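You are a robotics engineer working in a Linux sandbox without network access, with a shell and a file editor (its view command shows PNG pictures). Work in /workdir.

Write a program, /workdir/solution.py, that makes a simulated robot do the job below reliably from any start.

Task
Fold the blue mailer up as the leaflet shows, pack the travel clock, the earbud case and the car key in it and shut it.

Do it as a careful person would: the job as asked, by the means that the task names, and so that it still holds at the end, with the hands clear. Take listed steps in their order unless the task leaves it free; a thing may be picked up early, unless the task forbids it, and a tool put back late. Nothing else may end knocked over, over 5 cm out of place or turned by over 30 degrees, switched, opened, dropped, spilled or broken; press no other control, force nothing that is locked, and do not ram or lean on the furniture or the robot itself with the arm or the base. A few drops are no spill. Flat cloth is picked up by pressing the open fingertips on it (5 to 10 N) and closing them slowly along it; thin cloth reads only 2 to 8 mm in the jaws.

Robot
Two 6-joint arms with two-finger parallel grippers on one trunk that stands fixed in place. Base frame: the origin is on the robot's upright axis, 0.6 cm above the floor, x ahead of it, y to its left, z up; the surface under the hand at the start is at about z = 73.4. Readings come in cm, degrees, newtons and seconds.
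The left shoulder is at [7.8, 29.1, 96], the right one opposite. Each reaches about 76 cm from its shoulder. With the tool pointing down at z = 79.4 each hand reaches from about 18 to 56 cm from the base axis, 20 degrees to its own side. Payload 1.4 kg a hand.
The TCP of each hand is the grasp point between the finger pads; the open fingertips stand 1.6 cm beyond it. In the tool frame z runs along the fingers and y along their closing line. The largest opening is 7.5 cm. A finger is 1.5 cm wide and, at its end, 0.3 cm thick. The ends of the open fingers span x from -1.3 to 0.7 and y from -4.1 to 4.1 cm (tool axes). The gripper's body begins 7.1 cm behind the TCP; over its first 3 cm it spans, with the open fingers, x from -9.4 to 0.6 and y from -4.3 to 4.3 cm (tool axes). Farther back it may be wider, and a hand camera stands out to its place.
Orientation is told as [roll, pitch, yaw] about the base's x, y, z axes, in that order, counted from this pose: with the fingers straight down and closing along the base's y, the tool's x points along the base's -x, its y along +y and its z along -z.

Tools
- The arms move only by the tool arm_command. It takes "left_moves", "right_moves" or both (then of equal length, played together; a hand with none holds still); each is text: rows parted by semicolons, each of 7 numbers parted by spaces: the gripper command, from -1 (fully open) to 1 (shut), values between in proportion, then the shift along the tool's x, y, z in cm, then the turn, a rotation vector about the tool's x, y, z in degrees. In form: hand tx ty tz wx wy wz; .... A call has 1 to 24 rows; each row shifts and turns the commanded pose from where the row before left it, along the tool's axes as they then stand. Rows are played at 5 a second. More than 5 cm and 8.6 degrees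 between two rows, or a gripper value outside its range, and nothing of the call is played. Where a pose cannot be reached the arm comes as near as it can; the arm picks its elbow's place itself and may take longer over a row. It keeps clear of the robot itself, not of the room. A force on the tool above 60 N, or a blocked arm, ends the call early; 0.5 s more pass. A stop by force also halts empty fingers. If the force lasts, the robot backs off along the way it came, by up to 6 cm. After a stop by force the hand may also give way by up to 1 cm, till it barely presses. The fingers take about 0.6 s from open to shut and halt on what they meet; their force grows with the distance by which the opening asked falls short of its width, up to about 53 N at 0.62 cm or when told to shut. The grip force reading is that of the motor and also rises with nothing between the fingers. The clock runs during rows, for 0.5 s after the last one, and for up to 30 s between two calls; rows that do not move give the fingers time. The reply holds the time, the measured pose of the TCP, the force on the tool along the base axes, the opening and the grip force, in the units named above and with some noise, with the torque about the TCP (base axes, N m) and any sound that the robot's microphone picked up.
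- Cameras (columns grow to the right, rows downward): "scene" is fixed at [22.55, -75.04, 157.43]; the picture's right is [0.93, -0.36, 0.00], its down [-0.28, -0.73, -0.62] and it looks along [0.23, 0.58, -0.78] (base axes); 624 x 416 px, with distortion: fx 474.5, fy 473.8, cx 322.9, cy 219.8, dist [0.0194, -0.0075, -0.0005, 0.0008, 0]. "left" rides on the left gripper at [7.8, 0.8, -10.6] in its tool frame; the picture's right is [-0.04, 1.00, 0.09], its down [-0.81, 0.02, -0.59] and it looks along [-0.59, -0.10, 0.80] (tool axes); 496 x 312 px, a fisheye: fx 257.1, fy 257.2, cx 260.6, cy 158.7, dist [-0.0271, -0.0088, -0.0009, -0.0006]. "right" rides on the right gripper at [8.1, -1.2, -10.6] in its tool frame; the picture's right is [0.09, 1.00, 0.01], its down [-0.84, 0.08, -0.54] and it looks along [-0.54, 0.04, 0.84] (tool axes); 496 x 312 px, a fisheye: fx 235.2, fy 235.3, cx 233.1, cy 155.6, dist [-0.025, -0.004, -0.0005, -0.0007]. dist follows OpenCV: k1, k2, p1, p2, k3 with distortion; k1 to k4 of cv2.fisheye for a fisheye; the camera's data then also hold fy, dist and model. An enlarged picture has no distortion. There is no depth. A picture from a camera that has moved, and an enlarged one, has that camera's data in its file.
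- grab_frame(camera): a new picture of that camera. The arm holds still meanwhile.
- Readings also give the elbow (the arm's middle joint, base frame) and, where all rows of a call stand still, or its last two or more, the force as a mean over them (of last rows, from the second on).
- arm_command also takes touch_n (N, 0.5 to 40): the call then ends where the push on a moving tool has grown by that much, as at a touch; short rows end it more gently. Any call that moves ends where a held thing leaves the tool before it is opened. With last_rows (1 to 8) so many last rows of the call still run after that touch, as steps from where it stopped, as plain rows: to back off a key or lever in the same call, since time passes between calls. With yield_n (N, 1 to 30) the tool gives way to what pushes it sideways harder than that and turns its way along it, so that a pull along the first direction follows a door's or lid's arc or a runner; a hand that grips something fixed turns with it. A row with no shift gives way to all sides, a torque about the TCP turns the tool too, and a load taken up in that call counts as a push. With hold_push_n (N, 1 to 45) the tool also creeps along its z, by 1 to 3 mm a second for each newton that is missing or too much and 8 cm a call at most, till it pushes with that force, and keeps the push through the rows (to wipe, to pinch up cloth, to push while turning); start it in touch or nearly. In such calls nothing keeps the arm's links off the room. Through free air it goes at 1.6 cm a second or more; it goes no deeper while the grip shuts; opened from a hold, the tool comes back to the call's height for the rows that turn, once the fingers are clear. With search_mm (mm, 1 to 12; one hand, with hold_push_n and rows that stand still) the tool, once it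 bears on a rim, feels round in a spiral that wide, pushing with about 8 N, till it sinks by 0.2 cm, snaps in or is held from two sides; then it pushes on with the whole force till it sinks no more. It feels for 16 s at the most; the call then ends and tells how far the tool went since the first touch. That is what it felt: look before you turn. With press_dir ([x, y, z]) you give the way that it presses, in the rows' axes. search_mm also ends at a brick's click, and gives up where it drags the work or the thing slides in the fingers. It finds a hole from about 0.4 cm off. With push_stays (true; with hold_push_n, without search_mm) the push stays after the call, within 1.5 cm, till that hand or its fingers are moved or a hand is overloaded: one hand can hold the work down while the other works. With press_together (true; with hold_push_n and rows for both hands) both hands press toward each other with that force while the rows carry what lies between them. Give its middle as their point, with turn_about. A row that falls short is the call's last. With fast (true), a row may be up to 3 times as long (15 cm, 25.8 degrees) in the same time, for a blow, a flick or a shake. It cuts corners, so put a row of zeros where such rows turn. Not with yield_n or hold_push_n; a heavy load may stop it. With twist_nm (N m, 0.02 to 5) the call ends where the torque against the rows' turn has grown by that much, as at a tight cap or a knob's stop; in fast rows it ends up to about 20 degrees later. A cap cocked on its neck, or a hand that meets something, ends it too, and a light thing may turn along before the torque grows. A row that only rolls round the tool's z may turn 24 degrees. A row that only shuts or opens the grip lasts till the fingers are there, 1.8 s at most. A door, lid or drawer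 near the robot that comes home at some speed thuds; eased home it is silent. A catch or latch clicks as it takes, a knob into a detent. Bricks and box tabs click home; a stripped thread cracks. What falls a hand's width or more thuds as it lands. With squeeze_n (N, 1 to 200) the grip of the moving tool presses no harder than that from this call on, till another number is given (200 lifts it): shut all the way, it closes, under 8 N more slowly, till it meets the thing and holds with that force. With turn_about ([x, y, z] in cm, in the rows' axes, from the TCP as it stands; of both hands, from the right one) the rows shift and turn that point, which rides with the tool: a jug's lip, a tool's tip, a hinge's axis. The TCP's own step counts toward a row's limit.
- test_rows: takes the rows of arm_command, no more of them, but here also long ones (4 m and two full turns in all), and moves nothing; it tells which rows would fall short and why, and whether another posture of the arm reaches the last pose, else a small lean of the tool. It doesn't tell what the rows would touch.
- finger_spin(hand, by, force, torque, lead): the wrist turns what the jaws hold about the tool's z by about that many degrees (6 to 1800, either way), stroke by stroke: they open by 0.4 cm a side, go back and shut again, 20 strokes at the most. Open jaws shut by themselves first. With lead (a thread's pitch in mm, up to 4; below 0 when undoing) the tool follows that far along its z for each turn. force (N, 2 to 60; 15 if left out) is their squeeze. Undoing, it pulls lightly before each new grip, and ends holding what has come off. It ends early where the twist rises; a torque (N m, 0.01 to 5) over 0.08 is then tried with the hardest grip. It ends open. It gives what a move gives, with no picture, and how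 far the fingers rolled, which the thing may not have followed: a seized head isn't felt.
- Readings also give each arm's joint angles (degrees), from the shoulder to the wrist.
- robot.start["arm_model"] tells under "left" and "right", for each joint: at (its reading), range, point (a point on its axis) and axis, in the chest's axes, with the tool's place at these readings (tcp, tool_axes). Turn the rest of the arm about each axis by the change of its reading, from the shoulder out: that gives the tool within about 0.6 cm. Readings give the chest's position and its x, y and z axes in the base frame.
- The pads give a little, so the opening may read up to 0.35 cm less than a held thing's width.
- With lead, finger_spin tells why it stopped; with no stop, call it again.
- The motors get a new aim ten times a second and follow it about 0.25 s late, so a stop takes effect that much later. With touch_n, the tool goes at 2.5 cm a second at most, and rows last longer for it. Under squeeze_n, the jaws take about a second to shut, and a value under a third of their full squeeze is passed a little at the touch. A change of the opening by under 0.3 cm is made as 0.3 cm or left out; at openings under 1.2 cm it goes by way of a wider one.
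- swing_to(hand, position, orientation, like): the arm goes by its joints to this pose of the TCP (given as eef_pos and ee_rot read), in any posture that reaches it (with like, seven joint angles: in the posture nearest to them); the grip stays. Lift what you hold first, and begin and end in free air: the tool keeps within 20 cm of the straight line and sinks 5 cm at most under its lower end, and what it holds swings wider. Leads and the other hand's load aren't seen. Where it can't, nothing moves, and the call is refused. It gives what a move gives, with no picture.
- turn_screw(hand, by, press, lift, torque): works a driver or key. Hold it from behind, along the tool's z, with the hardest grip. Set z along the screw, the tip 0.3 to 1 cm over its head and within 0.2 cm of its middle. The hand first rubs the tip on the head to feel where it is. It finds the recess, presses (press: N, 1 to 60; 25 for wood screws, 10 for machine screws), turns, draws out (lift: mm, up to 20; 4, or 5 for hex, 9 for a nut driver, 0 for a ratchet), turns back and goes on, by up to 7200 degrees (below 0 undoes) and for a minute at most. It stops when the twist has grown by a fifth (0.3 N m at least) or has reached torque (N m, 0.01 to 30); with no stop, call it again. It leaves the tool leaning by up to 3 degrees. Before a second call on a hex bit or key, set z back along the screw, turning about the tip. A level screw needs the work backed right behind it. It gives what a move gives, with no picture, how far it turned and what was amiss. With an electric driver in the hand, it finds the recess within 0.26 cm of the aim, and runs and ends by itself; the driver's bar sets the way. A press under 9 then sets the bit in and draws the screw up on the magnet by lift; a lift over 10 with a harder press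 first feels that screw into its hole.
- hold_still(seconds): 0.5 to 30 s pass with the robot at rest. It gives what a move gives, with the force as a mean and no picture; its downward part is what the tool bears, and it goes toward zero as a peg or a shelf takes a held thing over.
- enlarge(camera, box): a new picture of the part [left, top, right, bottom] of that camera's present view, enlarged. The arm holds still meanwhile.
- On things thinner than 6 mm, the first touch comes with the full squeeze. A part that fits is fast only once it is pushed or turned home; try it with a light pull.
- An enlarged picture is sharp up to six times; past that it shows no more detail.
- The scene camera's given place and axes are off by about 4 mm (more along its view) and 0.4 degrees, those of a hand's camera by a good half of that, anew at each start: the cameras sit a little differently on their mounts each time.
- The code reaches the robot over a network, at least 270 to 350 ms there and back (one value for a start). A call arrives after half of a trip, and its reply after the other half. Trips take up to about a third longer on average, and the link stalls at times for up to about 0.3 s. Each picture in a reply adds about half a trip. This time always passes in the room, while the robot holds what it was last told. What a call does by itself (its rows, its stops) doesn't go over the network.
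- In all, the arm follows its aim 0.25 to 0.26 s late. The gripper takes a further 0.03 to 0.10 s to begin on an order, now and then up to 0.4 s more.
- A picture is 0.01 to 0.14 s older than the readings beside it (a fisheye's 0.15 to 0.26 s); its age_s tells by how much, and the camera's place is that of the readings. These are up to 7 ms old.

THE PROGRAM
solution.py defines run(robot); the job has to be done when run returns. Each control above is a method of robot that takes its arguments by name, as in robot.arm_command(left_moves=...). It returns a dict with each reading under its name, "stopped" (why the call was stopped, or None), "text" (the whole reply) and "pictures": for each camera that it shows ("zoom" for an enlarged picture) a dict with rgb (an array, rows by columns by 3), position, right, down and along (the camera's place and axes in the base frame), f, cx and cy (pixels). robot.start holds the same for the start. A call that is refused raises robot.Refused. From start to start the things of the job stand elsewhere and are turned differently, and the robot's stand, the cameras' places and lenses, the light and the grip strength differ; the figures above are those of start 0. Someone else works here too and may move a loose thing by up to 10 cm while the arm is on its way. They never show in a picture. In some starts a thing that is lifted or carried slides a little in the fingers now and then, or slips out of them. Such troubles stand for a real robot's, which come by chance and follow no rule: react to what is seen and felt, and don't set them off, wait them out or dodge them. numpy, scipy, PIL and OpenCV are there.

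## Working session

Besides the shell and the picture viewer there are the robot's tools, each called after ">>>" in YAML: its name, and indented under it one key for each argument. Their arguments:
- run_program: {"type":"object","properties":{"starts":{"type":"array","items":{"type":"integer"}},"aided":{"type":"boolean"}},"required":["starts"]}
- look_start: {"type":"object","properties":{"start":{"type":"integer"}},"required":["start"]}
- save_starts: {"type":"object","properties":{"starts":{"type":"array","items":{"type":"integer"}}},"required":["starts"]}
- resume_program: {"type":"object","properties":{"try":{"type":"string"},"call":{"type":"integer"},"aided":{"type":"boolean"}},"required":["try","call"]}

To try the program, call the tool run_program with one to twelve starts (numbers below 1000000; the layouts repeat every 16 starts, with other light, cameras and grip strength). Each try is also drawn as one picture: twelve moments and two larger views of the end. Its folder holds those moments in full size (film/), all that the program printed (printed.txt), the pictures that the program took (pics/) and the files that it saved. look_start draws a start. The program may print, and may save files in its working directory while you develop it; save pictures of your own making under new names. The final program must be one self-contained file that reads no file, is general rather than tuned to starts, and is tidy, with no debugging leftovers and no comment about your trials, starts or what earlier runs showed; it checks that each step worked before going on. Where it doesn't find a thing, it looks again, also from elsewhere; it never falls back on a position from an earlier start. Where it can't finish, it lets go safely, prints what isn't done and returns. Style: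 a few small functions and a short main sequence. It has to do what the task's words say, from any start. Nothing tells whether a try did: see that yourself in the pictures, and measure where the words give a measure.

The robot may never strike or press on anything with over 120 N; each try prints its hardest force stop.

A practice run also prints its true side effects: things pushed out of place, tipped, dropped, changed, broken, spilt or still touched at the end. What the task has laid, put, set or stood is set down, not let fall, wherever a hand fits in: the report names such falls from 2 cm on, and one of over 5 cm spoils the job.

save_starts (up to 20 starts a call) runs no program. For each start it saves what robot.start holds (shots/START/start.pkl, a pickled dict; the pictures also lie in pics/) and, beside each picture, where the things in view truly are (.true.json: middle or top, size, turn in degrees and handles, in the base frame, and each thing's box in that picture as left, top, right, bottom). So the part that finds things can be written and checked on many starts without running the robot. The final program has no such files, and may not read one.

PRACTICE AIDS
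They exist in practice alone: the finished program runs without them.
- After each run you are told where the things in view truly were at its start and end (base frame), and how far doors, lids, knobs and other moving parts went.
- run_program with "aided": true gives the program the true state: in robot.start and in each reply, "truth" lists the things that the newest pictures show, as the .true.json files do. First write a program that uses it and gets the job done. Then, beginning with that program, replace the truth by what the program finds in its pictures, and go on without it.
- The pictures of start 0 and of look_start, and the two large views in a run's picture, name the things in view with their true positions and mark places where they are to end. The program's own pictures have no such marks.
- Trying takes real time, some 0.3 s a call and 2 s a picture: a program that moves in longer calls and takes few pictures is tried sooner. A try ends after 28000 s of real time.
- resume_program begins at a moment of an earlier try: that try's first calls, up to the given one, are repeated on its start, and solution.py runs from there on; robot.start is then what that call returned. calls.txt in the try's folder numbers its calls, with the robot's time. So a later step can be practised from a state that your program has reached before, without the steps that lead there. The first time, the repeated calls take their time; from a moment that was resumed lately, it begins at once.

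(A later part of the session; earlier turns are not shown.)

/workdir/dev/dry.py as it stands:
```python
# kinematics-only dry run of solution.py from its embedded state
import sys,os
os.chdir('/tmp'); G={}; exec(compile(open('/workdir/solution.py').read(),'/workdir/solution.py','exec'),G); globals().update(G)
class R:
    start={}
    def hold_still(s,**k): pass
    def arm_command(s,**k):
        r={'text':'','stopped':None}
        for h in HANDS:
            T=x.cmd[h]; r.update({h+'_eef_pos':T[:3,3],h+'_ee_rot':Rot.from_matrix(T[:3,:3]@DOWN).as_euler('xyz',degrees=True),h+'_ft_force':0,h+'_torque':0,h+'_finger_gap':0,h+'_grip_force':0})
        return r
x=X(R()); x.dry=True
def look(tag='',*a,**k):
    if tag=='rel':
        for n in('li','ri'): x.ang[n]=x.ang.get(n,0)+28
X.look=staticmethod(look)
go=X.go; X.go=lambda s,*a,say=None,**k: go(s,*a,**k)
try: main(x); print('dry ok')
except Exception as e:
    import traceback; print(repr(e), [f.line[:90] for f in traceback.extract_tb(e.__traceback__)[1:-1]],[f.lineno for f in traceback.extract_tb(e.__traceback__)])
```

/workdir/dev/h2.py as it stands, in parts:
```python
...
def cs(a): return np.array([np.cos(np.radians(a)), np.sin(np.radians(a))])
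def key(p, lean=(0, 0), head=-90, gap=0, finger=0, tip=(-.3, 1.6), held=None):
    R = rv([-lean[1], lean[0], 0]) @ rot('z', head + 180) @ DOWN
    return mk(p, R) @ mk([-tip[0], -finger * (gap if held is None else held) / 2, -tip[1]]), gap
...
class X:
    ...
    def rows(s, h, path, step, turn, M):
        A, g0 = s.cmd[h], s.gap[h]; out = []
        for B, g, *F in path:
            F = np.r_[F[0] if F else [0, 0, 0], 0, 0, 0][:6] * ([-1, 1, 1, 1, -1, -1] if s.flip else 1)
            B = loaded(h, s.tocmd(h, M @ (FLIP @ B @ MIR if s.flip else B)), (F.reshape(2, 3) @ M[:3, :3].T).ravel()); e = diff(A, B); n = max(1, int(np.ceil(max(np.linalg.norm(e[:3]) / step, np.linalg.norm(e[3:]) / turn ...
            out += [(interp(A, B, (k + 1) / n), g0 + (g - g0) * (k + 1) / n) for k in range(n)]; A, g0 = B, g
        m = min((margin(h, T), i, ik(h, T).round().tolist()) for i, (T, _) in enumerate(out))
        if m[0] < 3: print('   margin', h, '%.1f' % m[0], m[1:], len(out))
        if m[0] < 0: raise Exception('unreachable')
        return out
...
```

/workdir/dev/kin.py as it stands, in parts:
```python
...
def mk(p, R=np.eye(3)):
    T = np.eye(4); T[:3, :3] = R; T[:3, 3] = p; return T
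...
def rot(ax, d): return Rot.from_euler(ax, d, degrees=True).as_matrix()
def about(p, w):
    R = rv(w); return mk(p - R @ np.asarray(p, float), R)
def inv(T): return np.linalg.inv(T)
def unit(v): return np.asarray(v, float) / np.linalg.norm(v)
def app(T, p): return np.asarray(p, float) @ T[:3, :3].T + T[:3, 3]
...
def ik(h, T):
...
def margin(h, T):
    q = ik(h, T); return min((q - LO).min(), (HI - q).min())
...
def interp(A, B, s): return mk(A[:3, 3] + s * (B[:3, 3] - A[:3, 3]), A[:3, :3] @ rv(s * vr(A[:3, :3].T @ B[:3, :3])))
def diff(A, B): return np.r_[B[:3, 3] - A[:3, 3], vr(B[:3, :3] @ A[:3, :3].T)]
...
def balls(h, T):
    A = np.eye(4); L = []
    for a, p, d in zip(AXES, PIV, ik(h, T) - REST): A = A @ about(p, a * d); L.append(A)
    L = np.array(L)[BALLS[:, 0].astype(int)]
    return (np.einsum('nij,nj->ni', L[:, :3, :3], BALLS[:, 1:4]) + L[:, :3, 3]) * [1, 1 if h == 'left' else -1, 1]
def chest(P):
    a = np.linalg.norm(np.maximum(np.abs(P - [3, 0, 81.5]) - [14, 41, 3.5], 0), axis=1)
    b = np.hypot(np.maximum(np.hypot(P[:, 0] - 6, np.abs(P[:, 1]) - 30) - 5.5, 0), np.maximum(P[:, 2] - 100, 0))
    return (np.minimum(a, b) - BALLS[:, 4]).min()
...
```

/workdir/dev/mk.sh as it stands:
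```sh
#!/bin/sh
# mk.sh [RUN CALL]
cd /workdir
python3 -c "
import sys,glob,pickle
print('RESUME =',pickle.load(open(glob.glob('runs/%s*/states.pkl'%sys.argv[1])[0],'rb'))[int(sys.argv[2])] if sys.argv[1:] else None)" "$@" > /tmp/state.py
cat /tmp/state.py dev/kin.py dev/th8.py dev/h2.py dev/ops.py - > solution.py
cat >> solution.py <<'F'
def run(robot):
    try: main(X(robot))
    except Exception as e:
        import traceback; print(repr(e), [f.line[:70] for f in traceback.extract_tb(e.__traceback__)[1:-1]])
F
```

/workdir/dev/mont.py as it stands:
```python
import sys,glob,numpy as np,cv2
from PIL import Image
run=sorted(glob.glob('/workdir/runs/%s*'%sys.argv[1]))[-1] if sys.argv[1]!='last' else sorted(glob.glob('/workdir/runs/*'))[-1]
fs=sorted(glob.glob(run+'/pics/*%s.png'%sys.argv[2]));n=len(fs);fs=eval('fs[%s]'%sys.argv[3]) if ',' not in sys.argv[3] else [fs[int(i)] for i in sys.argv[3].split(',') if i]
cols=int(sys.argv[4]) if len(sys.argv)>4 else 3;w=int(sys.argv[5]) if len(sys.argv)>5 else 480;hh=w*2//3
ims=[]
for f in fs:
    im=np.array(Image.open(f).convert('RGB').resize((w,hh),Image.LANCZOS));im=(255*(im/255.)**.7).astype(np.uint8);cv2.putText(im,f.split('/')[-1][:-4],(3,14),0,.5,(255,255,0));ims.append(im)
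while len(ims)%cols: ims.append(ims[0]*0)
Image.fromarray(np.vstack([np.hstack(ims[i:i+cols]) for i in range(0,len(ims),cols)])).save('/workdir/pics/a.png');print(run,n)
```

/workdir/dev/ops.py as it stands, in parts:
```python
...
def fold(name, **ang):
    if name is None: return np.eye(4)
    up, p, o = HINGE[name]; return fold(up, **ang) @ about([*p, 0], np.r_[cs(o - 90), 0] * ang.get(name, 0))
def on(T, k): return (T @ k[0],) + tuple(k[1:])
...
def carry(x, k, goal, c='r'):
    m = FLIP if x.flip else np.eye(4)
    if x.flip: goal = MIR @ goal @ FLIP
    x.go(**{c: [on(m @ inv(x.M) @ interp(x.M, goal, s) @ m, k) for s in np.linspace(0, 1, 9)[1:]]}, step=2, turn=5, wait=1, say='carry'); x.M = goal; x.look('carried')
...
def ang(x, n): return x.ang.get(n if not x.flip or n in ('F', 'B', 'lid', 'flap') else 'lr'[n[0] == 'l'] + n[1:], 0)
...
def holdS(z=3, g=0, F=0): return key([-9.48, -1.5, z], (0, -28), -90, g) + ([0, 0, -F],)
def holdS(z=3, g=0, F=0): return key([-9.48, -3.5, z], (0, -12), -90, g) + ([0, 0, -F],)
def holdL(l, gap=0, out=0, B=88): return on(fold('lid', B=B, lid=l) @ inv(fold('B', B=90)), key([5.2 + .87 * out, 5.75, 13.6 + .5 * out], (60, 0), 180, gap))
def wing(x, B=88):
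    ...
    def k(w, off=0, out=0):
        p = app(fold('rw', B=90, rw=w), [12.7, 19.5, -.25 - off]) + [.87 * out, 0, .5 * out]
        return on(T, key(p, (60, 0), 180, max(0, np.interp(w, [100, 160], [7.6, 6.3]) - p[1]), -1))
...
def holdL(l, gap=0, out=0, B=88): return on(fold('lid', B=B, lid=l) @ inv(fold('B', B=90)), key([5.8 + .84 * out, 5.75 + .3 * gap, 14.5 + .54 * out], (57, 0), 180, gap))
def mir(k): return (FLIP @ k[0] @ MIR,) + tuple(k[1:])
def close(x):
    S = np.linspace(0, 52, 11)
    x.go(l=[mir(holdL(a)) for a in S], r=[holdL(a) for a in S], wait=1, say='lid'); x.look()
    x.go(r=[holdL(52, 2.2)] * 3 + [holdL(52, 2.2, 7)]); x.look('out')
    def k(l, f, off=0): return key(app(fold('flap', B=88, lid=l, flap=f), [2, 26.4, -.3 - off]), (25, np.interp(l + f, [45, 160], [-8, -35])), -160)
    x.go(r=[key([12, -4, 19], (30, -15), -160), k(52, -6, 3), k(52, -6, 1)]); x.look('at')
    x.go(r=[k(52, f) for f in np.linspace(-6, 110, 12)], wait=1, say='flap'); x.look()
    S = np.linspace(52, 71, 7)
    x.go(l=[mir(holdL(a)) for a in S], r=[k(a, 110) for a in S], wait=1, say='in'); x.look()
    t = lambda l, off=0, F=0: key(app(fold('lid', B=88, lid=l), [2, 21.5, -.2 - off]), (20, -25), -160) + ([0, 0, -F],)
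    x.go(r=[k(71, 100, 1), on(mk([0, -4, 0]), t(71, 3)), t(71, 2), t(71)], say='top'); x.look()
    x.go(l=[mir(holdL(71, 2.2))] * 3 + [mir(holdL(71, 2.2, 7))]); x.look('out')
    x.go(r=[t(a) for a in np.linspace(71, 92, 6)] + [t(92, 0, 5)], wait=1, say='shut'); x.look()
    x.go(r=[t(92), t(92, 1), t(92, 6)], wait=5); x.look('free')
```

```bash
cd /workdir/dev && cat > /tmp/a.py <<'E'
RESUME=None
for f in ('kin','th8','h2','ops'): exec(open(f+'.py').read())
for X0 in (40,43,46,49):
  M=mk([X0,0,73.5],rot('z',-90))
  for L in (45,57,65):
    hl=lambda l,out=0: M@on(fold('lid', B=88, lid=l) @ inv(fold('B', B=90)), key([5.8+out*cs(L)[1], 5.75, 14.5+out*cs(L)[0]], (L, 0), 180))[0]
    print(X0,L,['%.0f/%.0f(%.1f)'%(margin('right',hl(l)),margin('right',hl(l,6)),chest(balls('right',hl(l,6)))) for l in (0,52,62,70)], ik('right',hl(70)).round())
E
python3 /tmp/a.py
```

```text
40 45 ['12/20(23.8)', '15/16(7.4)', '10/9(4.7)', '-8/-17(1.4)'] [ 20.  48. 155. -96.  64.  98.]
40 57 ['11/24(23.5)', '16/23(10.0)', '9/12(5.7)', '-5/-8(2.5)'] [ 14.  52. 148. -93.  46.  97.]
40 65 ['9/23(23.5)', '15/24(10.6)', '9/16(7.1)', '-3/-1(4.8)'] [ 12.  54. 142. -91.  36.  97.]
43 45 ['13/20(24.3)', '16/21(10.4)', '16/16(6.8)', '-0/-7(2.8)'] [ 18.  47. 149. -88.  62.  97.]
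43 57 ['12/24(24.1)', '17/24(12.1)', '16/19(8.0)', '2/1(5.2)'] [ 13.  51. 141. -86.  45.  97.]
43 65 ['10/23(24.1)', '16/24(13.2)', '16/22(9.8)', '4/6(7.7)'] [ 11.  54. 135. -84.  35.  97.]
46 45 ['14/21(24.7)', '17/21(13.1)', '19/22(8.7)', '6/1(5.0)'] [ 16.  47. 142. -82.  60.  97.]
46 57 ['13/24(24.7)', '18/25(14.6)', '20/25(10.6)', '9/8(7.9)'] [ 12.  52. 134. -79.  44.  96.]
46 65 ['11/23(24.7)', '17/24(15.8)', '19/24(12.6)', '11/13(10.6)'] [ 10.  55. 128. -77.  34.  96.]
49 45 ['14/16(24.8)', '18/22(15.7)', '20/23(11.0)', '13/8(7.5)'] [ 15.  48. 135. -75.  59.  96.]
49 57 ['14/23(25.0)', '18/25(17.1)', '20/26(13.3)', '15/14(10.8)'] [ 11.  53. 127. -73.  43.  96.]
49 65 ['12/23(25.1)', '18/24(18.6)', '20/24(15.5)', '17/19(13.6)'] [  9.  57. 121. -71.  33.  96.]
```

```bash
cd /workdir/dev && cat > /tmp/m.py <<'E'
def main(x):
    x.go(r=key([22, 0, 16], (35, -10), -120))
    carry(x, holdS(), mk([45.5, 0, x.z], rot('z', -90)), 'l'); x.go(l=holdS(F=8))
    wing(x)
    x.go(l=[holdS(3, 3)] * 3 + [holdS(9, 3)]); x.flip = False
    x.go(r=key([22, 0, 14], (35, -10), -120)); x.look()
    wing(x); close(x)
E
./mk.sh 057 225 < /tmp/m.py && python3 dry.py
```

```text
   margin right -3.3 (8, [-8.0, 69.0, 38.0, 91.0, 34.0, 74.0]) 12
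Exception('unreachable') ['wing(x); close(x)', "x.go(r=[k(0, 1.5, 8), k(0, 1.5)]); x.look('at')", 'go=X.go; X.go=lambda s,*a,say=None,**k: go(s,*a,**k)', 'R = {h: s.rows(h, p if isinstance(p, list) else [p], step, turn, s.M if M is None else M) '] [18, 421, 395, 17, 140, 136]
```

```bash
cd /workdir/dev && sed -i 's/ + \[.87 \* out, 0, .5 \* out\]/ + [.5 * out, 0, 0]/; s/\[12.7, 19.5, -.25 - off\]/[12.7, 18 + w \/ 70, -.25 - off]/' ops.py && sed -i 's/key(\[22, 0, 1[46]\], (35, -10), -120)/key([19, 0, 13], (45, -15), -140)/' /tmp/m.py && ./mk.sh 057 225 < /tmp/m.py && python3 dry.py
```

```text
   margin left -1.3 (6, [13.0, 50.0, 141.0, -89.0, 45.0, 96.0]) 7
Exception('unreachable') ['wing(x); close(x)', "x.go(l=[mir(holdL(a)) for a in S], r=[k(a, 110) for a in S], wait=1, say='in'); x.look()", 'go=X.go; X.go=lambda s,*a,say=None,**k: go(s,*a,**k)', 'R = {h: s.rows(h, p if isinstance(p, list) else [p], step, turn, s.M if M is None else M) '] [18, 421, 409, 17, 140, 136]
```

```bash
cd /workdir/dev && python3 - <<'E'
s=open('ops.py').read()
s=s.replace("""    x.go(l=[mir(holdL(a)) for a in S], r=[holdL(a) for a in S], wait=1, say='lid'); x.look()""","""    P = [holdL(a) for a in S] + [on(mk([0, d, 0]), holdL(52)) for d in (1, 2, 3, 4)]
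    x.go(l=[mir(k) for k in P], r=P, wait=1, say='lid'); x.M = x.M @ mk([0, 4, 0]); x.look()""")
open('ops.py','w').write(s)
E
./mk.sh 057 225 < /tmp/m.py && python3 dry.py
```

```text
dry ok
```

>>> resume_program:
  try: "057_start8"
  call: 225
  aided: true

```text
start 8: the program ran to its end; ended at 457 s after 35 calls; force stops 0; side effects: lp box lid is still touched; lp box left dust is still touched; picture: runs/059_start8/film.png
truly, at the start (base frame, cm): blue mailer middle [40.1, 9.6, 73.5], turned -112.0 degrees; travel clock middle [52.6, 41.3, 74.2], turned -87.0 degrees; blue mailer inside top [40.5, 9.4, 73.7], turned -112.0 degrees; earbud case middle [25.8, 42.6, 74.5], turned -94.0 degrees; car key middle [44.0, -30.2, 74.2], turned -148.0 degrees; blue mailer left front ear middle [36.5, 24.2, 73.5], turned to -0.0 degrees (shut 90.0, open 0.0); blue mailer left wall top middle [46.4, 24.8, 73.5], turned to 0.0 degrees (shut 90.0, open 0.0); blue mailer left inner wall middle [47.7, 28.0, 73.5], turned to 0.0 degrees (shut 90.0, open 0.0); blue mailer left outer wall middle [45.1, 21.6, 73.5], turned to -0.0 degrees (shut 90.0, open 0.0); blue mailer front wall middle [31.8, 13.0, 73.5], turned to 0.0 degrees (shut 90.0, open 0.0); blue mailer left back ear middle [53.0, 17.4, 73.5], turned to 0.0 degrees (shut 90.0, open 0.0); blue mailer right inner wall middle [32.6, -8.9, 73.5], turned to 0.0 degrees (shut 90.0, open 0.0); blue mailer right front ear middle [27.3, 1.7, 73.5], turned to -0.0 degrees (shut 90.0, open 0.0); blue mailer back wall middle [48.5, 6.1, 73.5], turned to -0.0 degrees (shut 90.0, open 0.0); blue mailer right wall top middle [33.9, -5.7, 73.5], turned to 0.0 degrees (shut 90.0, open 0.0); blue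 mailer right outer wall middle [35.2, -2.5, 73.5], turned to -0.0 degrees (shut 90.0, open 0.0)
truly, at the end (base frame, cm): blue mailer middle [49.9, -1.0, 74.0], turned -79.0 degrees; travel clock middle [52.6, 41.3, 74.2], turned -87.0 degrees; blue mailer inside top [50.3, -0.9, 74.2], turned -79.0 degrees; earbud case middle [25.8, 42.6, 74.5], turned -94.0 degrees; car key middle [44.0, -30.2, 74.2], turned -148.0 degrees; blue mailer left lid wing middle [48.6, 5.4, 82.3], turned to 172.0 degrees (shut 90.0, open 0.0); blue mailer left wall top middle [47.8, 8.4, 80.2], turned to 85.7 degrees (shut 90.0, open 0.0); blue mailer lid middle [49.9, -0.8, 82.7], turned to 64.2 degrees (shut 90.0, open 0.0); blue mailer tuck flap middle [42.1, -2.2, 85.8], turned to 1.8 degrees (shut 90.0, open 0.0); blue mailer left inner wall middle [48.1, 8.0, 77.1], turned to 93.7 degrees (shut 90.0, open 0.0); blue mailer left outer wall middle [47.9, 8.7, 77.0], turned to 89.6 degrees (shut 90.0, open 0.0); blue mailer left front ear middle [44.8, 7.8, 76.7], turned to 89.5 degrees (shut 90.0, open 0.0); blue mailer right lid wing middle [50.6, -9.1, 80.8], turned to 101.0 degrees (shut 90.0, open 0.0); blue mailer front wall middle [43.9, -2.0, 76.8], turned to 89.4 degrees (shut 90.0, open 0.0); blue mailer right wall top middle [51.3, -10.3, 80.5], turned to 92.9 degrees (shut 90.0, open 0.0); blue mailer right inner wall middle [51.4, -9.9, 77.4], turned to 86.5 degrees (shut 90.0, open 0.0)
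truly, parts that move: blue mailer left front ear turns from 90 (shut) to 0 (open) degrees: -0 at the start, -0 to 89.5 on the way, 89.5 at the end; blue mailer left wall top turns from 90 (shut) to 0 (open) degrees: 0 at the start, 0 to 85.7 on the way, 85.7 at the end; blue mailer left inner wall turns from 90 (shut) to 0 (open) degrees: 0 at the start, 0 to 93.7 on the way, 93.7 at the end; blue mailer left outer wall turns from 90 (shut) to 0 (open) degrees: -0 at the start, -0 to 89.6 on the way, 89.6 at the end; blue mailer front wall turns from 90 (shut) to 0 (open) degrees: 0 at the start, 0 to 89.4 on the way, 89.4 at the end; blue mailer left back ear turns from 90 (shut) to 0 (open) degrees: 0 at the start, 0 to 89.5 on the way, 89.5 at the end; blue mailer right inner wall turns from 90 (shut) to 0 (open) degrees: 0 at the start, 0 to 88.8 on the way, 86.5 at the end; blue mailer right front ear turns from 90 (shut) to 0 (open) degrees: -0 at the start, -0 to 90 on the way, 89.5 at the end
0.2  0.8] F [3.5, 2.1, -0.4] T [0.01, 0.03, -0.04] gap 5.6 0.0
LOOK  [45.3   0.14] 73.8 -89.5 tilt 2 lid=0 lw=78 ri=87 rt=93 #233
   155 r tip [ 5.97  5.81 13.93] lag [ 0.1  0.8 -0.4  0.   0.2  0.9] F [-2.0, 3.1, -0.3] T [0.01, -0.07, -0.08] gap 2.5 0.0
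LOOK  [45.5   0.03] 73.8 -90.7 tilt 2 flap=-6 lid=-3 lw=142 #235
   shut r tip [ 6.33  6.16 14.4 ] lag [-0.1  0.6 -0.1 -0.4  0.6  0.1] F [-2.7, 1.6, -1.2] T [-0.15, 0.06, -0.4] gap 0.51 50.7
LOOK  [45.5   0.27] 74.1 -90.0 tilt 3 lw=172 #237
LOOK  [45.8   0.09] 74.1 -88.9 tilt 3  #240
LOOK at [45.9  0.1] 74.1 -88.2 tilt 3  #242
   90 r tip [ 9.23  5.34 12.79] lag [ 0.1 -0.3 -0.6 -1.4 -0.2 -0.1] F [2.3, -2.7, -0.9] T [-0.05, 0.01, 0.09] gap 5.57 0.1
LOOK  [45.6  0.4] 74.2 -89.3 tilt 4 lid=-2 rw=96 #244
   155 r tip [ 5.24  5.67 14.02] lag [-0.  -0.1 -0.3 -0.8  0.4 -0.1] F [-4.3, -0.4, -0.7] T [-0.01, -0.01, 0.04] gap 3.2 0.6
LOOK  [46.09  0.18] 74.3 -87.8 tilt 4 rw=153 #246
   shut r tip [ 5.72  6.05 14.45] lag [-0.2  0.1 -0.  -0.1  0.1  0.1] F [-1.8, 0.6, 0.3] T [-0.04, 0.03, 0.22] gap 0.8 51.1
LOOK  [46.11 -0.19] 74.7 -88.7 tilt 2 rw=172 #248
   lid l tip [-6.08  3.53 11.59] lag [-0.3  0.3  0.1 -0.5 -0.8 -0.4] F [-1.9, 1.5, 1.7] T [0.23, 0.08, -0.39] gap 0.51 51.2
   lid r tip [ 5.54  3.46 11.51] lag [-0.3  0.2  0.1 -0.2 -0.8  0.8] F [-2.1, -1.5, 2.4] T [-0.33, 0.11, 0.33] gap 0.8 51.0
LOOK  [49.7 -0.7] 74.1 -85.9 tilt 4 lid=46 #250
LOOK out [50.4 -1. ] 74.2 -84.1 tilt 6 lid=42 rw=101 #252
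LOOK at [50.4  -0.99] 74.2 -84.1 tilt 6 B=91 #254
   flap r tip [ 1.17 -2.52 13.37] lag [ 1.3  1.   2.   3.5 -3.6 -0. ] F [0.7, -0.8, 6.9] T [0.03, 0.02, 0.0] gap 0.0 36.9
LOOK  [50.22 -0.19] 73.7 -83.0 tilt 1 flap=11 lid=50 #256
   margin left 0.8 (6, [14.0, 52.0, 135.0, -87.0, 53.0, 99.0]) 7
   in l tip [-6.42 -1.46  8.13] lag [ 0.1  0.6 -0.9  1.4  1.8  0.8] F [-0.4, 0.6, -3.3] T [0.19, -0.08, -0.05] gap 0.48 50.9
   in r tip [ 1.47 -3.42  9.77] lag [ 1.4  0.7  1.9  3.3 -4.4 -0.1] F [-0.9, -0.8, 7.2] T [0.01, -0.02, -0.03] gap 0.0 36.7
LOOK  [49.89 -0.31] 73.5 -78.2 tilt 0 flap=2 lid=68 #258
   top r tip [ 1.96 -2.08 10.35] lag [ 0.4  0.1  0.5  0.1 -0.6 -0.5] F [-0.6, -0.8, 1.7] T [-0.01, 0.02, -0.02] gap 0.0 37.3
LOOK  [49.91 -0.99] 74.0 -79.3 tilt 3 lid=64 #260
   margin left -9.8 (5, [10.0, 45.0, 153.0, -98.0, 53.0, 98.0]) 6
Exception('unreachable') ['wing(x); close(x)', "x.go(l=[mir(holdL(71, 2.2))] * 3 + [mir(holdL(71, 2.2, 7))]); x.look('", 'R = {h: s.rows(h, p if isinstance(p, list) else [p], step, turn, s.M i']
```

```bash
cd /workdir && python3 dev/mont.py 059 zoom 4,9,10,11,12,13,14,15,15 3 480
```

```text
/workdir/runs/059_start8 17
```

View /workdir/pics/a.png

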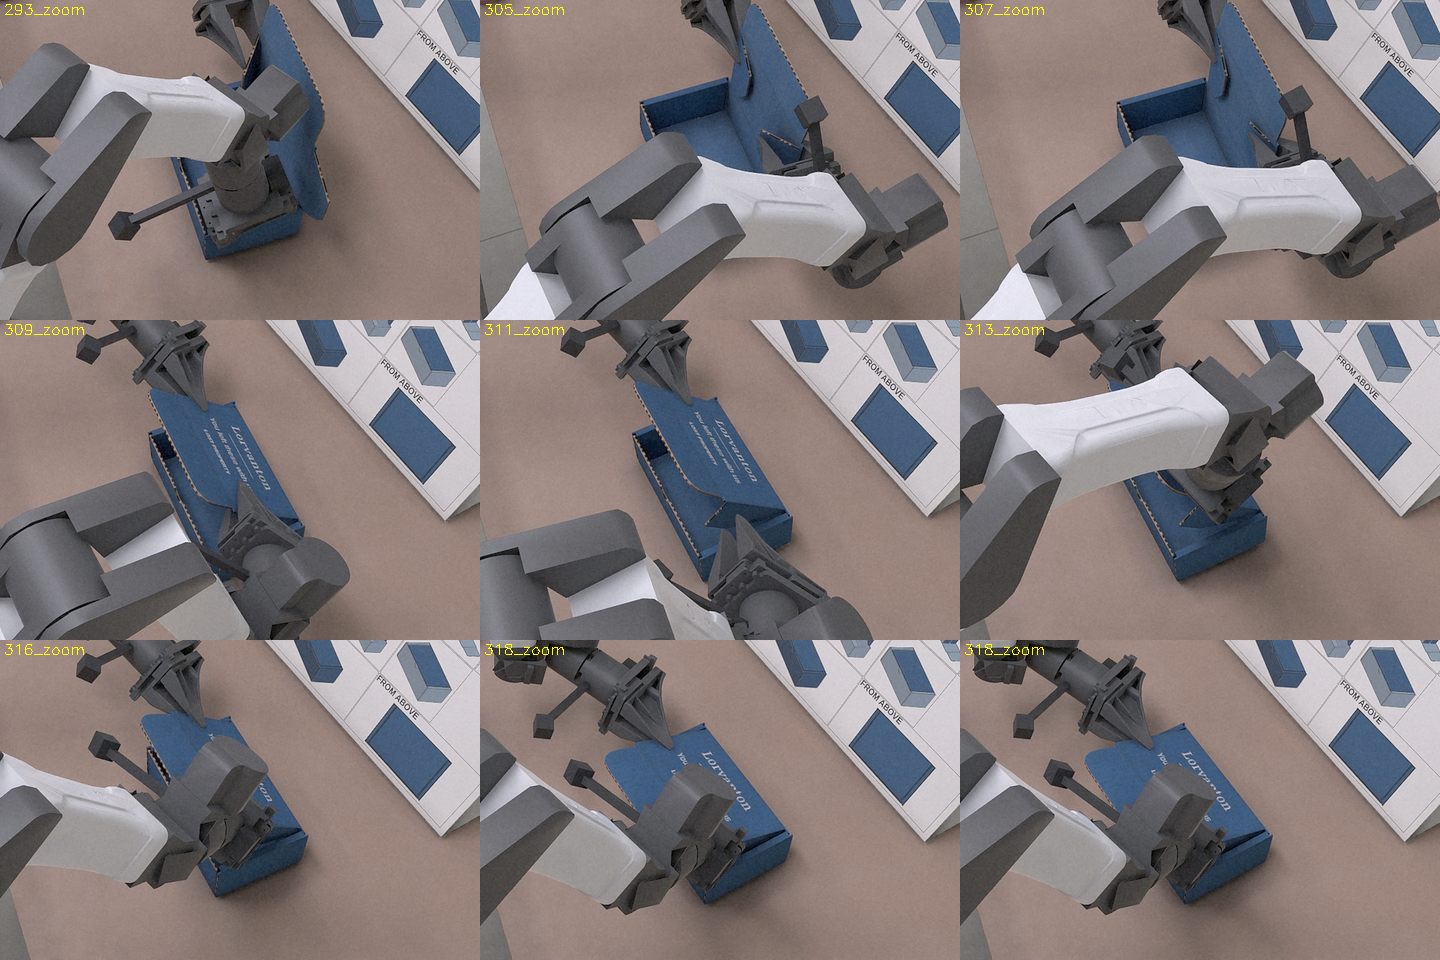

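```bash
cd /workdir/dev && cat >> ops.py <<'E'
def holdS2(z=3, g=0, F=0): return key([-9.48, 0, z], (0, -35), -90, g) + ([0, 0, -F],)
def gripT(f, gap=0, out=0, l=0): return on(fold('flap', B=88, lid=l, flap=f) @ inv(fold('B', B=90)), key([5.3 + out, 5.9, 20.6], (60, 0), 180, gap))
def flap(x, top=75):
    x.go(r=[gripT(-3, 4, 8), gripT(-3, 4), gripT(-3)], wait=3, say='grip', squeeze_n=200); x.look()
    x.go(r=[gripT(f) for f in np.linspace(0, top, 10)], wait=1, say='top'); x.look()
    x.go(r=[gripT(f) for f in (60, 50, 40)] + [gripT(40, 3)] * 3 + [gripT(40, 3, 7)]); x.look('rest')
def stop(dv=0, out=0): return key([1.5 - out, 6.75 + dv, 2.8 + .3 * out], (-58, 0), -90)
def close(x):
    x.go(l=[stop(2, 16), stop(2), stop(-.4)], wait=1, say='stop'); x.look()
    l0, f0 = ang(x, 'lid'), ang(x, 'flap')
    def k(l, f, off=0, F=0):
        T = fold('flap', B=88, lid=l, flap=f); s = l + f
        return key(app(T, [0, 27.9, -.3 - off]), (np.interp(s, [35, 110, 160], [45, 25, 15]), np.interp(s, [35, 125, 175], [-12, -25, -38])), 180, np.interp(l, [30, 62], [7, 4.9]), -1) + ([0, *(-F * cs(88 + l))],)
    x.go(r=[on(mk([8, 0, 0]), k(l0, f0, 2)), k(l0, f0, 2)]); x.look('at')
    x.go(r=[k(l0 + (20 - l0) * s, f0 + (112 - f0) * s, 0, 4 * min(1, 3 * s)) for s in np.linspace(0, 1, 10)], wait=1, say='flap'); x.look()
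    x.go(r=[k(l, 112, 0, 4) for l in np.linspace(20, 55, 8)], l=stop(0) + ([0, -2, 0],), wait=1, say='lid'); x.look()
    x.go(r=[k(l, 112, 0, 4) for l in np.linspace(55, 69, 5)], wait=1, say='in'); x.look()
    t = lambda l, off=0, F=0, g=6.5: key(app(fold('lid', B=88, lid=l), [0, 20.5, -.2 - off]), (15, np.interp(l, [69, 80], [-38, -5])), 180, g, 1) + ([0, 0, -F],)
    x.go(r=[t(69)] * 3, say='top'); x.look()
    x.go(r=[t(a) for a in np.linspace(69, 93, 8)] + [t(93, 0, 5)], wait=1, say='shut'); x.look()
    x.go(r=[t(92), t(92, 1), t(92, 6)], l=[stop(0)] * 4 + [stop(2)], wait=5); x.look('free')
E
cat > /tmp/m.py <<'E'
def main(x):
    x.go(l=[holdS(3, 3)] * 3 + [holdS(9, 3)]); x.flip = False
    x.go(r=key([19, 0, 13], (45, -15), -140), l=[key([-14, -6, 13], (-20, -30), -90, 3), key([-9.48, -4, 8], (0, -35), -90, 3)]); x.look()
    H = lambda g=0, F=0: on(mk([0, -1.5, 0]), holdS2(3, g, F))
    x.go(l=[key([-9.48, -4, 8], (0, -35), -90, 3), H(3)]); x.go(l=[H()] * 5 + [H(0, 10)], squeeze_n=25)
    wing(x)
    x.go(r=[holdL(0, 3)] * 3 + [holdL(0, 3, 7)]); x.look('free')
    flap(x)
    x.go(l=[H(3)] * 3 + [key([-9.48, -4, 8], (0, -35), -90, 3), key([-16, -2, 10], (-25, -20), -90, 0)]); x.look()
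    close(x)
E
./mk.sh 058 236 < /tmp/m.py && python3 dry.py
```

```text
   margin right -1.5 (6, [17.0, 38.0, 77.0, 37.0, 55.0, 120.0]) 7
Exception('unreachable') ['close(x)', "x.go(r=[on(mk([8, 0, 0]), k(l0, f0, 2)), k(l0, f0, 2)]); x.look('at')", 'go=X.go; X.go=lambda s,*a,say=None,**k: go(s,*a,**k)', 'R = {h: s.rows(h, p if isinstance(p, list) else [p], step, turn, s.M if M is None else M) '] [18, 446, 429, 17, 140, 136]
```

```bash
cd /workdir/dev && cat >> kin.py <<'E'
def eased(h, T, need=3):
    for _ in range(20):
        m = margin(h, T)
        if m >= need: break
        tip = app(T, [-.3, 0, 1.6]); g = np.array([margin(h, about(tip, w) @ T) - m for w in np.eye(3) * .2]) / .2
        T = about(tip, unit(g) * min(1.5, (need + .2 - m) / np.linalg.norm(g))) @ T
    return T
E
python3 - <<'E'
s=open('h2.py').read()
s=s.replace("""        m = min((margin""","""        E = [(eased(h, T), g) for T, g in out]; e = max(np.linalg.norm(diff(a[0], b[0])[3:]) for a, b in zip(E, out)); out = E
        if e > 0.1: print('   eased', h, '%.1f' % e)
        m = min((margin""")
open('h2.py','w').write(s)
s=open('dry.py').read()
s=s.replace("    if tag=='rel':","    if tag=='rest': x.ang['flap']=36\n    if tag=='rel':")
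open('dry.py','w').write(s)
E
./mk.sh 058 236 < /tmp/m.py && python3 dry.py
```

```text
   eased right 4.8
   eased right 10.1
   eased right 14.6
   eased right 15.2
   eased right 16.3
   eased right 16.7
   eased right 13.5
dry ok
```

```bash
cd /workdir/dev && python3 - <<'E'
s=open('ops.py').read()
s=s.replace("[-12, -25, -38])), 180, np.interp(l, [30, 62], [7, 4.9]), -1)","[-12, -25, -38])), 0, np.interp(l, [30, 62], [7, 4.9]), 1)").replace("[-38, -5])), 180, g, 1)","[-38, -5])), 0, g, -1)")
open('ops.py','w').write(s)
E
./mk.sh 058 236 < /tmp/m.py && python3 dry.py
```

```text
dry ok
```

>>> resume_program:
  try: "058_start8"
  call: 236
  aided: true

```text
start 8: the program ran to its end; ended at 489 s after 39 calls; force stops 0; side effects: lp box lid is still touched; lp box flap is still touched; lp box left dust is still touched; picture: runs/060_start8/film.png
truly, at the start (base frame, cm): blue mailer middle [40.1, 9.6, 73.5], turned -112.0 degrees; travel clock middle [52.6, 41.3, 74.2], turned -87.0 degrees; blue mailer inside top [40.5, 9.4, 73.7], turned -112.0 degrees; earbud case middle [25.8, 42.6, 74.5], turned -94.0 degrees; car key middle [44.0, -30.2, 74.2], turned -148.0 degrees; blue mailer left front ear middle [36.5, 24.2, 73.5], turned to -0.0 degrees (shut 90.0, open 0.0); blue mailer left wall top middle [46.4, 24.8, 73.5], turned to 0.0 degrees (shut 90.0, open 0.0); blue mailer left inner wall middle [47.7, 28.0, 73.5], turned to 0.0 degrees (shut 90.0, open 0.0); blue mailer left outer wall middle [45.1, 21.6, 73.5], turned to -0.0 degrees (shut 90.0, open 0.0); blue mailer front wall middle [31.8, 13.0, 73.5], turned to 0.0 degrees (shut 90.0, open 0.0); blue mailer left back ear middle [53.0, 17.4, 73.5], turned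 to 0.0 degrees (shut 90.0, open 0.0); blue mailer right inner wall middle [32.6, -8.9, 73.5], turned to 0.0 degrees (shut 90.0, open 0.0); blue mailer right front ear middle [27.3, 1.7, 73.5], turned to -0.0 degrees (shut 90.0, open 0.0); blue mailer back wall middle [48.5, 6.1, 73.5], turned to -0.0 degrees (shut 90.0, open 0.0); blue mailer right wall top middle [33.9, -5.7, 73.5], turned to 0.0 degrees (shut 90.0, open 0.0); blue mailer right outer wall middle [35.2, -2.5, 73.5], turned to -0.0 degrees (shut 90.0, open 0.0)
truly, at the end (base frame, cm): blue mailer middle [34.1, 0.4, 73.8], turned -93.0 degrees; travel clock middle [52.6, 41.3, 74.2], turned -87.0 degrees; blue mailer inside top [34.5, 0.4, 73.9], turned -93.0 degrees; earbud case middle [25.8, 42.6, 74.5], turned -94.0 degrees; car key middle [44.0, -30.2, 74.2], turned -148.0 degrees; blue mailer tuck flap middle [34.0, 0.4, 90.5], turned to 77.1 degrees (shut 90.0, open 0.0); blue mailer lid middle [38.5, 0.2, 85.3], turned to 19.6 degrees (shut 90.0, open 0.0); blue mailer back wall middle [40.1, 0.1, 76.7], turned to 90.9 degrees (shut 90.0, open 0.0); blue mailer right lid wing middle [35.8, -8.3, 84.6], turned to 92.8 degrees (shut 90.0, open 0.0); blue mailer left lid wing middle [36.7, 8.7, 84.6], turned to 97.4 degrees (shut 90.0, open 0.0); blue mailer right wall top middle [34.0, -9.1, 80.1], turned to 91.1 degrees (shut 90.0, open 0.0); blue mailer front wall middle [28.4, 0.7, 77.2], turned to 89.5 degrees (shut 90.0, open 0.0); blue mailer left wall top middle [34.9, 9.9, 80.1], turned to 85.5 degrees (shut 90.0, open 0.0); blue mailer right inner wall middle [33.8, -8.7, 77.0], turned to 88.3 degrees (shut 90.0, open 0.0); blue mailer right outer wall middle [33.8, -9.5, 77.0],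 turned to 89.6 degrees (shut 90.0, open 0.0); blue mailer left inner wall middle [34.7, 9.5, 77.1], turned to 93.8 degrees (shut 90.0, open 0.0)
truly, parts that move: blue mailer left front ear turns from 90 (shut) to 0 (open) degrees: -0 at the start, -0 to 90 on the way, 89.5 at the end; blue mailer left wall top turns from 90 (shut) to 0 (open) degrees: 0 at the start, 0 to 87.4 on the way, 85.5 at the end; blue mailer left inner wall turns from 90 (shut) to 0 (open) degrees: 0 at the start, 0 to 94.7 on the way, 93.8 at the end; blue mailer left outer wall turns from 90 (shut) to 0 (open) degrees: -0 at the start, -0 to 90.4 on the way, 89.6 at the end; blue mailer front wall turns from 90 (shut) to 0 (open) degrees: 0 at the start, 0 to 89.5 on the way, 89.5 at the end; blue mailer left back ear turns from 90 (shut) to 0 (open) degrees: 0 at the start, 0 to 90 on the way, 89.5 at the end; blue mailer right inner wall turns from 90 (shut) to 0 (open) degrees: 0 at the start, 0 to 88.8 on the way, 88.3 at the end; blue mailer right front ear turns from 90 (shut) to 0 (open) degrees: -0 at the start, -0 to 90 on the way, 89.5 at the end
=93 rw=85 #245
   eased right 0.5
   155 r tip [ 5.22  5.86 14.24] lag [ 0.1 -0.1 -0.1 -0.5  0.  -0.4] F [-0.2, -1.0, 0.6] T [0.01, 0.05, 0.02] gap 3.17 2.2
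LOOK  [40.4  -0.39] 74.0 -93.4 tilt 3 rw=142 #247
   shut r tip [ 5.84  6.5  14.06] lag [ 0.2 -0.  -0.4 -1.   0.5 -1.2] F [1.1, 0.5, -1.3] T [0.06, 0.07, 0.05] gap 0.7 5.9
LOOK  [40.08 -0.3 ] 73.9 -94.8 tilt 2 li=94 rw=172 #249
LOOK free [40.2 -0.4] 73.9 -94.0 tilt 2 B=88 lw=92 rw=93 #251
   grip r tip [ 5.24  7.19 20.53] lag [ 0.4  0.  -0.1 -0.3 -1.  -0.7] F [5.4, 0.4, -0.7] T [0.15, -0.1, -0.25] gap 0.22 51.4
LOOK  [40.   -0.27] 73.8 -95.2 tilt 2 flap=2 lw=92 #253
   eased right 1.2
   top r tip [ 5.47  4.4  18.47] lag [ 0.5 -0.2 -0.1  0.4  1.5 -1.8] F [4.0, -0.7, 0.3] T [0.14, 0.16, 0.1] gap 0.22 51.2
LOOK  [39.62 -0.24] 73.7 -97.1 tilt 1 B=87 flap=77 lid=-1 #255
LOOK rest [39.8  -0.57] 73.6 -95.2 tilt 1 flap=39 lt=87 lw=91 #257
LOOK  [39.87 -0.53] 73.5 -96.1 tilt 0 lt=86 lw=92 #259
   stop l tip [1.16 6.51 2.75] lag [ 0.2  0.3 -0.1 -0.8  0.2  0.4] F [2.7, 0.2, -0.3] T [-0.02, 0.01, -0.02] gap 0.0 17.8
LOOK  [39.21 -0.41] 73.5 -95.3 tilt 0 B=90 #261
LOOK at [39.21 -0.39] 73.5 -95.2 tilt 0  #263
   flap r tip [ 0.46  2.06 16.12] lag [ 0.2  0.3  0.5  0.8 -0.2  0.2] F [-3.0, -1.6, 5.7] T [0.03, 0.21, 0.0] gap 7.1 0.1
LOOK  [39.2 -0.4] 73.5 -95.1 tilt 0 B=91 flap=118 lid=26 #265
   !! stopped in row 9 (right hand): the held thing left the tool; the commanded pose is now the measured one []
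   lid l tip [1.29 6.94 2.74] lag [0. 0. 0. 0. 0. 0.] F [-0.1, -0.4, -0.1] T [-0.03, -0.04, 0.0] gap 0.0 17.0
   lid r tip [ 0.26 -1.22 12.01] lag [0. 0. 0. 0. 0. 0.] F [-0.9, -0.4, 0.6] T [0.02, 0.06, 0.01] gap 5.34 9.7
LOOK  [39.   -0.35] 73.5 -95.2 tilt 0 flap=119 lid=35 #267
   in r tip [ 0.34 -0.82 10.62] lag [ 1.2 -0.1  2.1 -1.8 -5.9 -0.8] F [-9.6, 0.2, 16.4] T [-0.31, -0.64, 0.09] gap 5.28 29.8
LOOK  [39.1  -0.33] 74.2 -95.3 tilt 7 B=90 lid=51 #269
   top r tip [-0.33 -2.39  9.43] lag [ 1.5 -0.   1.6 -0.9 -5.5 -0.8] F [-0.2, -0.4, 4.1] T [-0.02, -0.23, -0.02] gap 6.5 2.0
LOOK  [38.71 -0.03] 73.5 -95.4 tilt 0 B=91 flap=72 lid=50 #271
   shut r tip [ 0.66 -0.41  9.44] lag [  5.   -0.6   3.8  -4.3 -16.3  -1.3] F [-15.8, -3.7, 48.5] T [-0.69, -2.58, -0.53] gap 6.78 24.5
LOOK  [38.6   0.02] 74.5 -95.2 tilt 10 B=86 flap=70 ro=90 #273
   !! stopped in row 7 (right hand): the held thing left the tool; the commanded pose is now the measured one []
LOOK free [34.14  0.4 ] 73.8 -92.8 tilt 3 B=91 flap=77 lid=20 lw=97 #275
```

```bash
cd /workdir && python3 dev/mont.py 060 zoom -7:-1 3 520
```

```text
/workdir/runs/060_start8 19
```

View /workdir/pics/a.png

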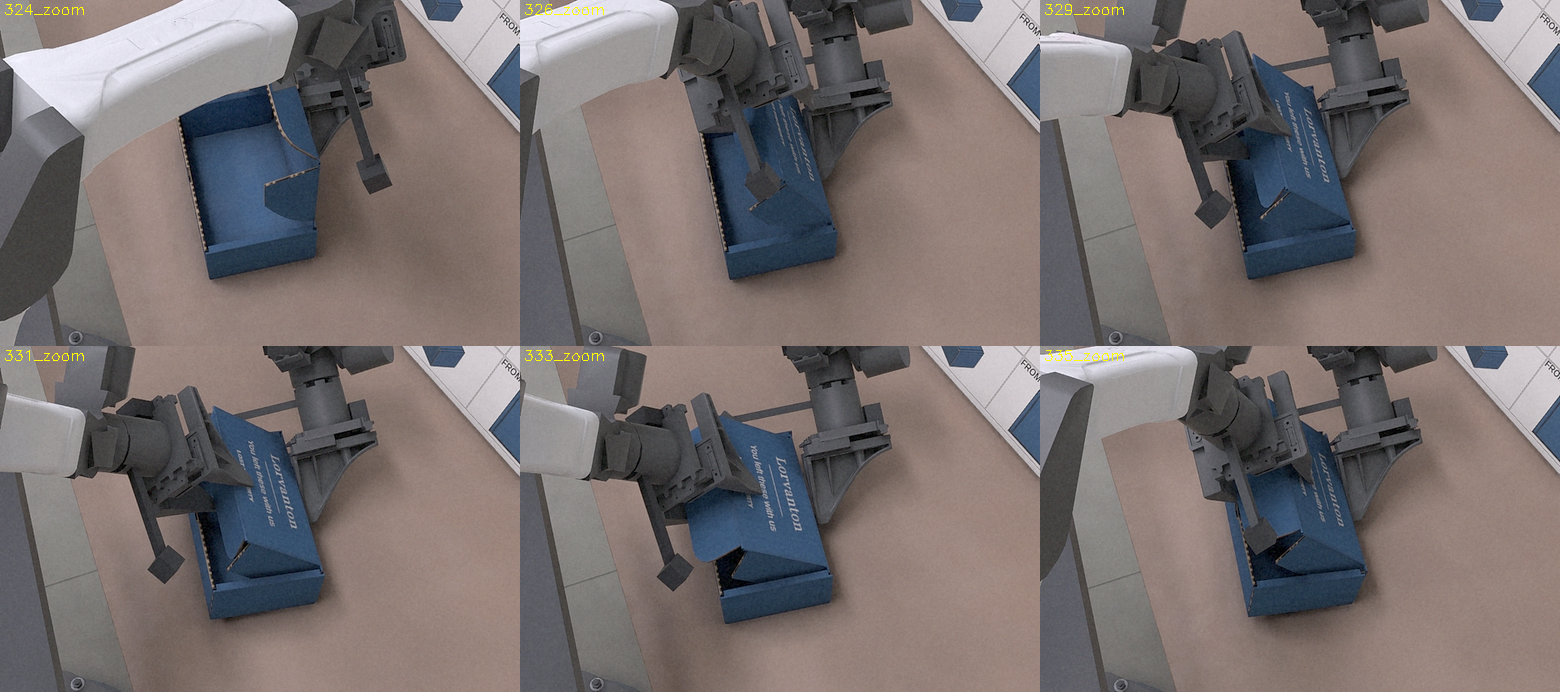

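```bash
cd /workdir/dev && cat >> ops.py <<'E'
def close(x, at=False):
    if not at: x.go(l=[stop(2, 16), stop(2), stop(-.4)], wait=1, say='stop'); x.look()
    l0, f0 = ang(x, 'lid'), ang(x, 'flap')
    def k(l, f, off=0, F=0):
        p = app(fold('flap', B=90, lid=l, flap=f), [0, 27.4, -.3 - off]); d = app(fold('lid', B=90, lid=l), [0, 20.3, -.2 - max(0, 35 - l) / 10]) - p
        lean = min(np.interp(l, [0, 35], [-12, -5]), -np.degrees(np.arctan2(d[2], d[1])))
        return on(about(p, [-lean, 0, 0]), key(p, (np.interp(l, [0, 35], [45, 22]), 0), 0, min(7.4, np.linalg.norm(d)), 1)) + ([0, *(-F * cs(90 + l))],)
    if not at: x.go(r=[on(mk([8, 0, 0]), k(l0, f0, 2)), k(l0, f0, 2)]); x.look('at')
    x.go(r=[k(l0, f0, 1.5)] + [k(l0 + (35 - l0) * s * s, f0 + (90 - f0) * s, 0, 3 * min(1, 3 * s)) for s in np.linspace(0, 1, 10)], wait=1, say='flap'); x.look()
    x.go(r=[k(35 + 20 * s, 90 + 20 * s, 0, 4) for s in np.linspace(0, 1, 8)], l=stop(0) + ([0, -2, 0],), wait=1, say='lid'); x.look()
    x.go(r=[k(l, 110, 0, 4) for l in np.linspace(55, 69, 5)], wait=1, say='in'); x.look()
    t = lambda l, off=0, F=0, g=7: key(app(fold('lid', B=90, lid=l), [0, 20.3, -.2 - off]), (22, np.interp(l, [69, 80], [-25, -5])), 0, g, -1) + ([0, 0, -F],)
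    x.go(r=[t(a, g=np.interp(a, [69, 80], [5, 7])) for a in np.linspace(70, 80, 5)], say='top'); x.look()
    x.go(r=[t(a) for a in np.linspace(80, 91, 4)] + [t(91, 0, 5)], wait=1, say='shut'); x.look()
    x.go(r=[t(90), t(90, 1), t(90, 6)], l=[stop(0)] * 4 + [stop(2)], wait=5); x.look('free')
E
cat > /tmp/m.py <<'E'
def main(x):
    close(x, True)
E
./mk.sh 060 263 < /tmp/m.py && python3 dry.py
```

```text
dry ok
```

>>> resume_program:
  try: "060_start8"
  call: 263
  aided: true

```text
start 8: the program ran to its end; ended at 488 s after 12 calls; force stops 0; side effects: lp box flap is still touched; picture: runs/061_start8/film.png
truly, at the start (base frame, cm): blue mailer middle [40.1, 9.6, 73.5], turned -112.0 degrees; travel clock middle [52.6, 41.3, 74.2], turned -87.0 degrees; blue mailer inside top [40.5, 9.4, 73.7], turned -112.0 degrees; earbud case middle [25.8, 42.6, 74.5], turned -94.0 degrees; car key middle [44.0, -30.2, 74.2], turned -148.0 degrees; blue mailer left front ear middle [36.5, 24.2, 73.5], turned to -0.0 degrees (shut 90.0, open 0.0); blue mailer left wall top middle [46.4, 24.8, 73.5], turned to 0.0 degrees (shut 90.0, open 0.0); blue mailer left inner wall middle [47.7, 28.0, 73.5], turned to 0.0 degrees (shut 90.0, open 0.0); blue mailer left outer wall middle [45.1, 21.6, 73.5], turned to -0.0 degrees (shut 90.0, open 0.0); blue mailer front wall middle [31.8, 13.0, 73.5], turned to 0.0 degrees (shut 90.0, open 0.0); blue mailer left back ear middle [53.0, 17.4, 73.5], turned to 0.0 degrees (shut 90.0, open 0.0); blue mailer right inner wall middle [32.6, -8.9, 73.5], turned to 0.0 degrees (shut 90.0, open 0.0); blue mailer right front ear middle [27.3, 1.7, 73.5], turned to -0.0 degrees (shut 90.0, open 0.0); blue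 mailer back wall middle [48.5, 6.1, 73.5], turned to -0.0 degrees (shut 90.0, open 0.0); blue mailer right wall top middle [33.9, -5.7, 73.5], turned to 0.0 degrees (shut 90.0, open 0.0); blue mailer right outer wall middle [35.2, -2.5, 73.5], turned to -0.0 degrees (shut 90.0, open 0.0)
truly, at the end (base frame, cm): blue mailer middle [38.4, 0.1, 73.5], turned -94.0 degrees; travel clock middle [52.6, 41.3, 74.2], turned -87.0 degrees; earbud case middle [25.8, 42.6, 74.5], turned -94.0 degrees; car key middle [44.0, -30.2, 74.2], turned -148.0 degrees; blue mailer tuck flap middle [31.6, 0.7, 85.1], turned to 43.0 degrees (shut 90.0, open 0.0); blue mailer back wall middle [44.2, -0.3, 76.7], turned to 91.2 degrees (shut 90.0, open 0.0); blue mailer lid middle [39.2, 0.1, 82.8], turned to 58.0 degrees (shut 90.0, open 0.0); blue mailer front wall middle [32.5, 0.6, 76.6], turned to 90.9 degrees (shut 90.0, open 0.0); blue mailer right lid wing middle [37.3, -8.4, 80.8], turned to 92.8 degrees (shut 90.0, open 0.0); blue mailer right back ear middle [40.8, -9.6, 76.5], turned to 89.5 degrees (shut 90.0, open 0.0); blue mailer left lid wing middle [38.6, 8.8, 80.8], turned to 92.2 degrees (shut 90.0, open 0.0); blue mailer right wall top middle [37.6, -9.3, 79.8], turned to 91.1 degrees (shut 90.0, open 0.0); blue mailer right inner wall middle [37.7, -9.0, 76.7], turned to 88.3 degrees (shut 90.0, open 0.0); blue mailer left wall top middle [39.1, 9.6, 79.8], turned to 85.7 degrees (shut 90.0, open 0.0); blue mailer left outer wall middle [39.1, 10.0, 76.7], turned to 89.6 degrees (shut 90.0, open 0.0); blue mailer right outer wall middle [37.6, -9.7, 76.7], turned to 89.6 degrees (shut 90.0, open 0.0)
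truly, parts that move: blue mailer left front ear turns from 90 (shut) to 0 (open) degrees: -0 at the start, -0 to -0 on the way, -0 at the end; blue mailer left wall top turns from 90 (shut) to 0 (open) degrees: 0 at the start, 0 to 87.4 on the way, 85.7 at the end; blue mailer left inner wall turns from 90 (shut) to 0 (open) degrees: 0 at the start, 0 to 94.7 on the way, 93.6 at the end; blue mailer left outer wall turns from 90 (shut) to 0 (open) degrees: -0 at the start, -0 to 90.4 on the way, 89.6 at the end; blue mailer front wall turns from 90 (shut) to 0 (open) degrees: 0 at the start, 0 to 91.2 on the way, 90.9 at the end; blue mailer left back ear turns from 90 (shut) to 0 (open) degrees: 0 at the start, 0 to 89.5 on the way, 89.5 at the end; blue mailer right inner wall turns from 90 (shut) to 0 (open) degrees: 0 at the start, 0 to 88.3 on the way, 88.3 at the end; blue mailer right front ear turns from 90 (shut) to 0 (open) degrees: -0 at the start, -0 to 89.5 on the way, 89.5 at the end
   flap r tip [ 0.04 -1.41 13.8 ] lag [-0.8  0.1 -0.1  0.5  2.3 -0. ] F [-1.3, 1.3, 4.5] T [0.01, 0.16, 0.01] gap 5.38 1.3
LOOK  [39.33 -0.4 ] 73.5 -95.0 tilt 0 B=91 flap=81 lid=43 #265
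   lid l tip [1.32 7.11 2.71] lag [ 1.1  0.2 -0.1 -0.6 -2.8  1. ] F [5.7, -1.3, -0.9] T [-0.02, 0.0, 0.05] gap 0.0 17.2
   lid r tip [ 0.03 -3.29  9.69] lag [-1.4  0.2 -0.7  0.8  4.4  0.6] F [-4.6, 1.1, 2.9] T [0.03, 0.19, 0.0] gap 4.42 1.7
LOOK  [39.49 -0.3 ] 73.5 -93.8 tilt 0 flap=93 lid=66 #267
   in r tip [-0.09 -3.96  7.58] lag [-1.3  0.3 -0.9  0.   4.2  0.8] F [-9.4, -1.1, 8.6] T [0.02, 0.36, -0.01] gap 4.42 2.1
LOOK  [39.8  -0.23] 73.5 -93.6 tilt 0 F=91 flap=86 lid=78 #269
   top r tip [-0.26 -5.27  7.83] lag [ 0.2  0.2  0.2  0.  -0.7 -0.4] F [-1.0, -0.7, 1.2] T [0.01, -0.13, -0.03] gap 7.01 0.0
LOOK  [39.  0.] 73.5 -94.9 tilt 0 flap=51 #271
   shut r tip [-0.12 -5.04  6.42] lag [ 1.2  0.6  0.9  1.  -3.   0.1] F [-4.6, -2.1, 16.3] T [-0.03, -0.61, -0.05] gap 7.01 0.0
LOOK  [38.71  0.1 ] 73.5 -94.8 tilt 0 flap=39 lid=87 #273
LOOK free [38.4   0.12] 73.5 -94.2 tilt 0 flap=43 lid=58 #275
```

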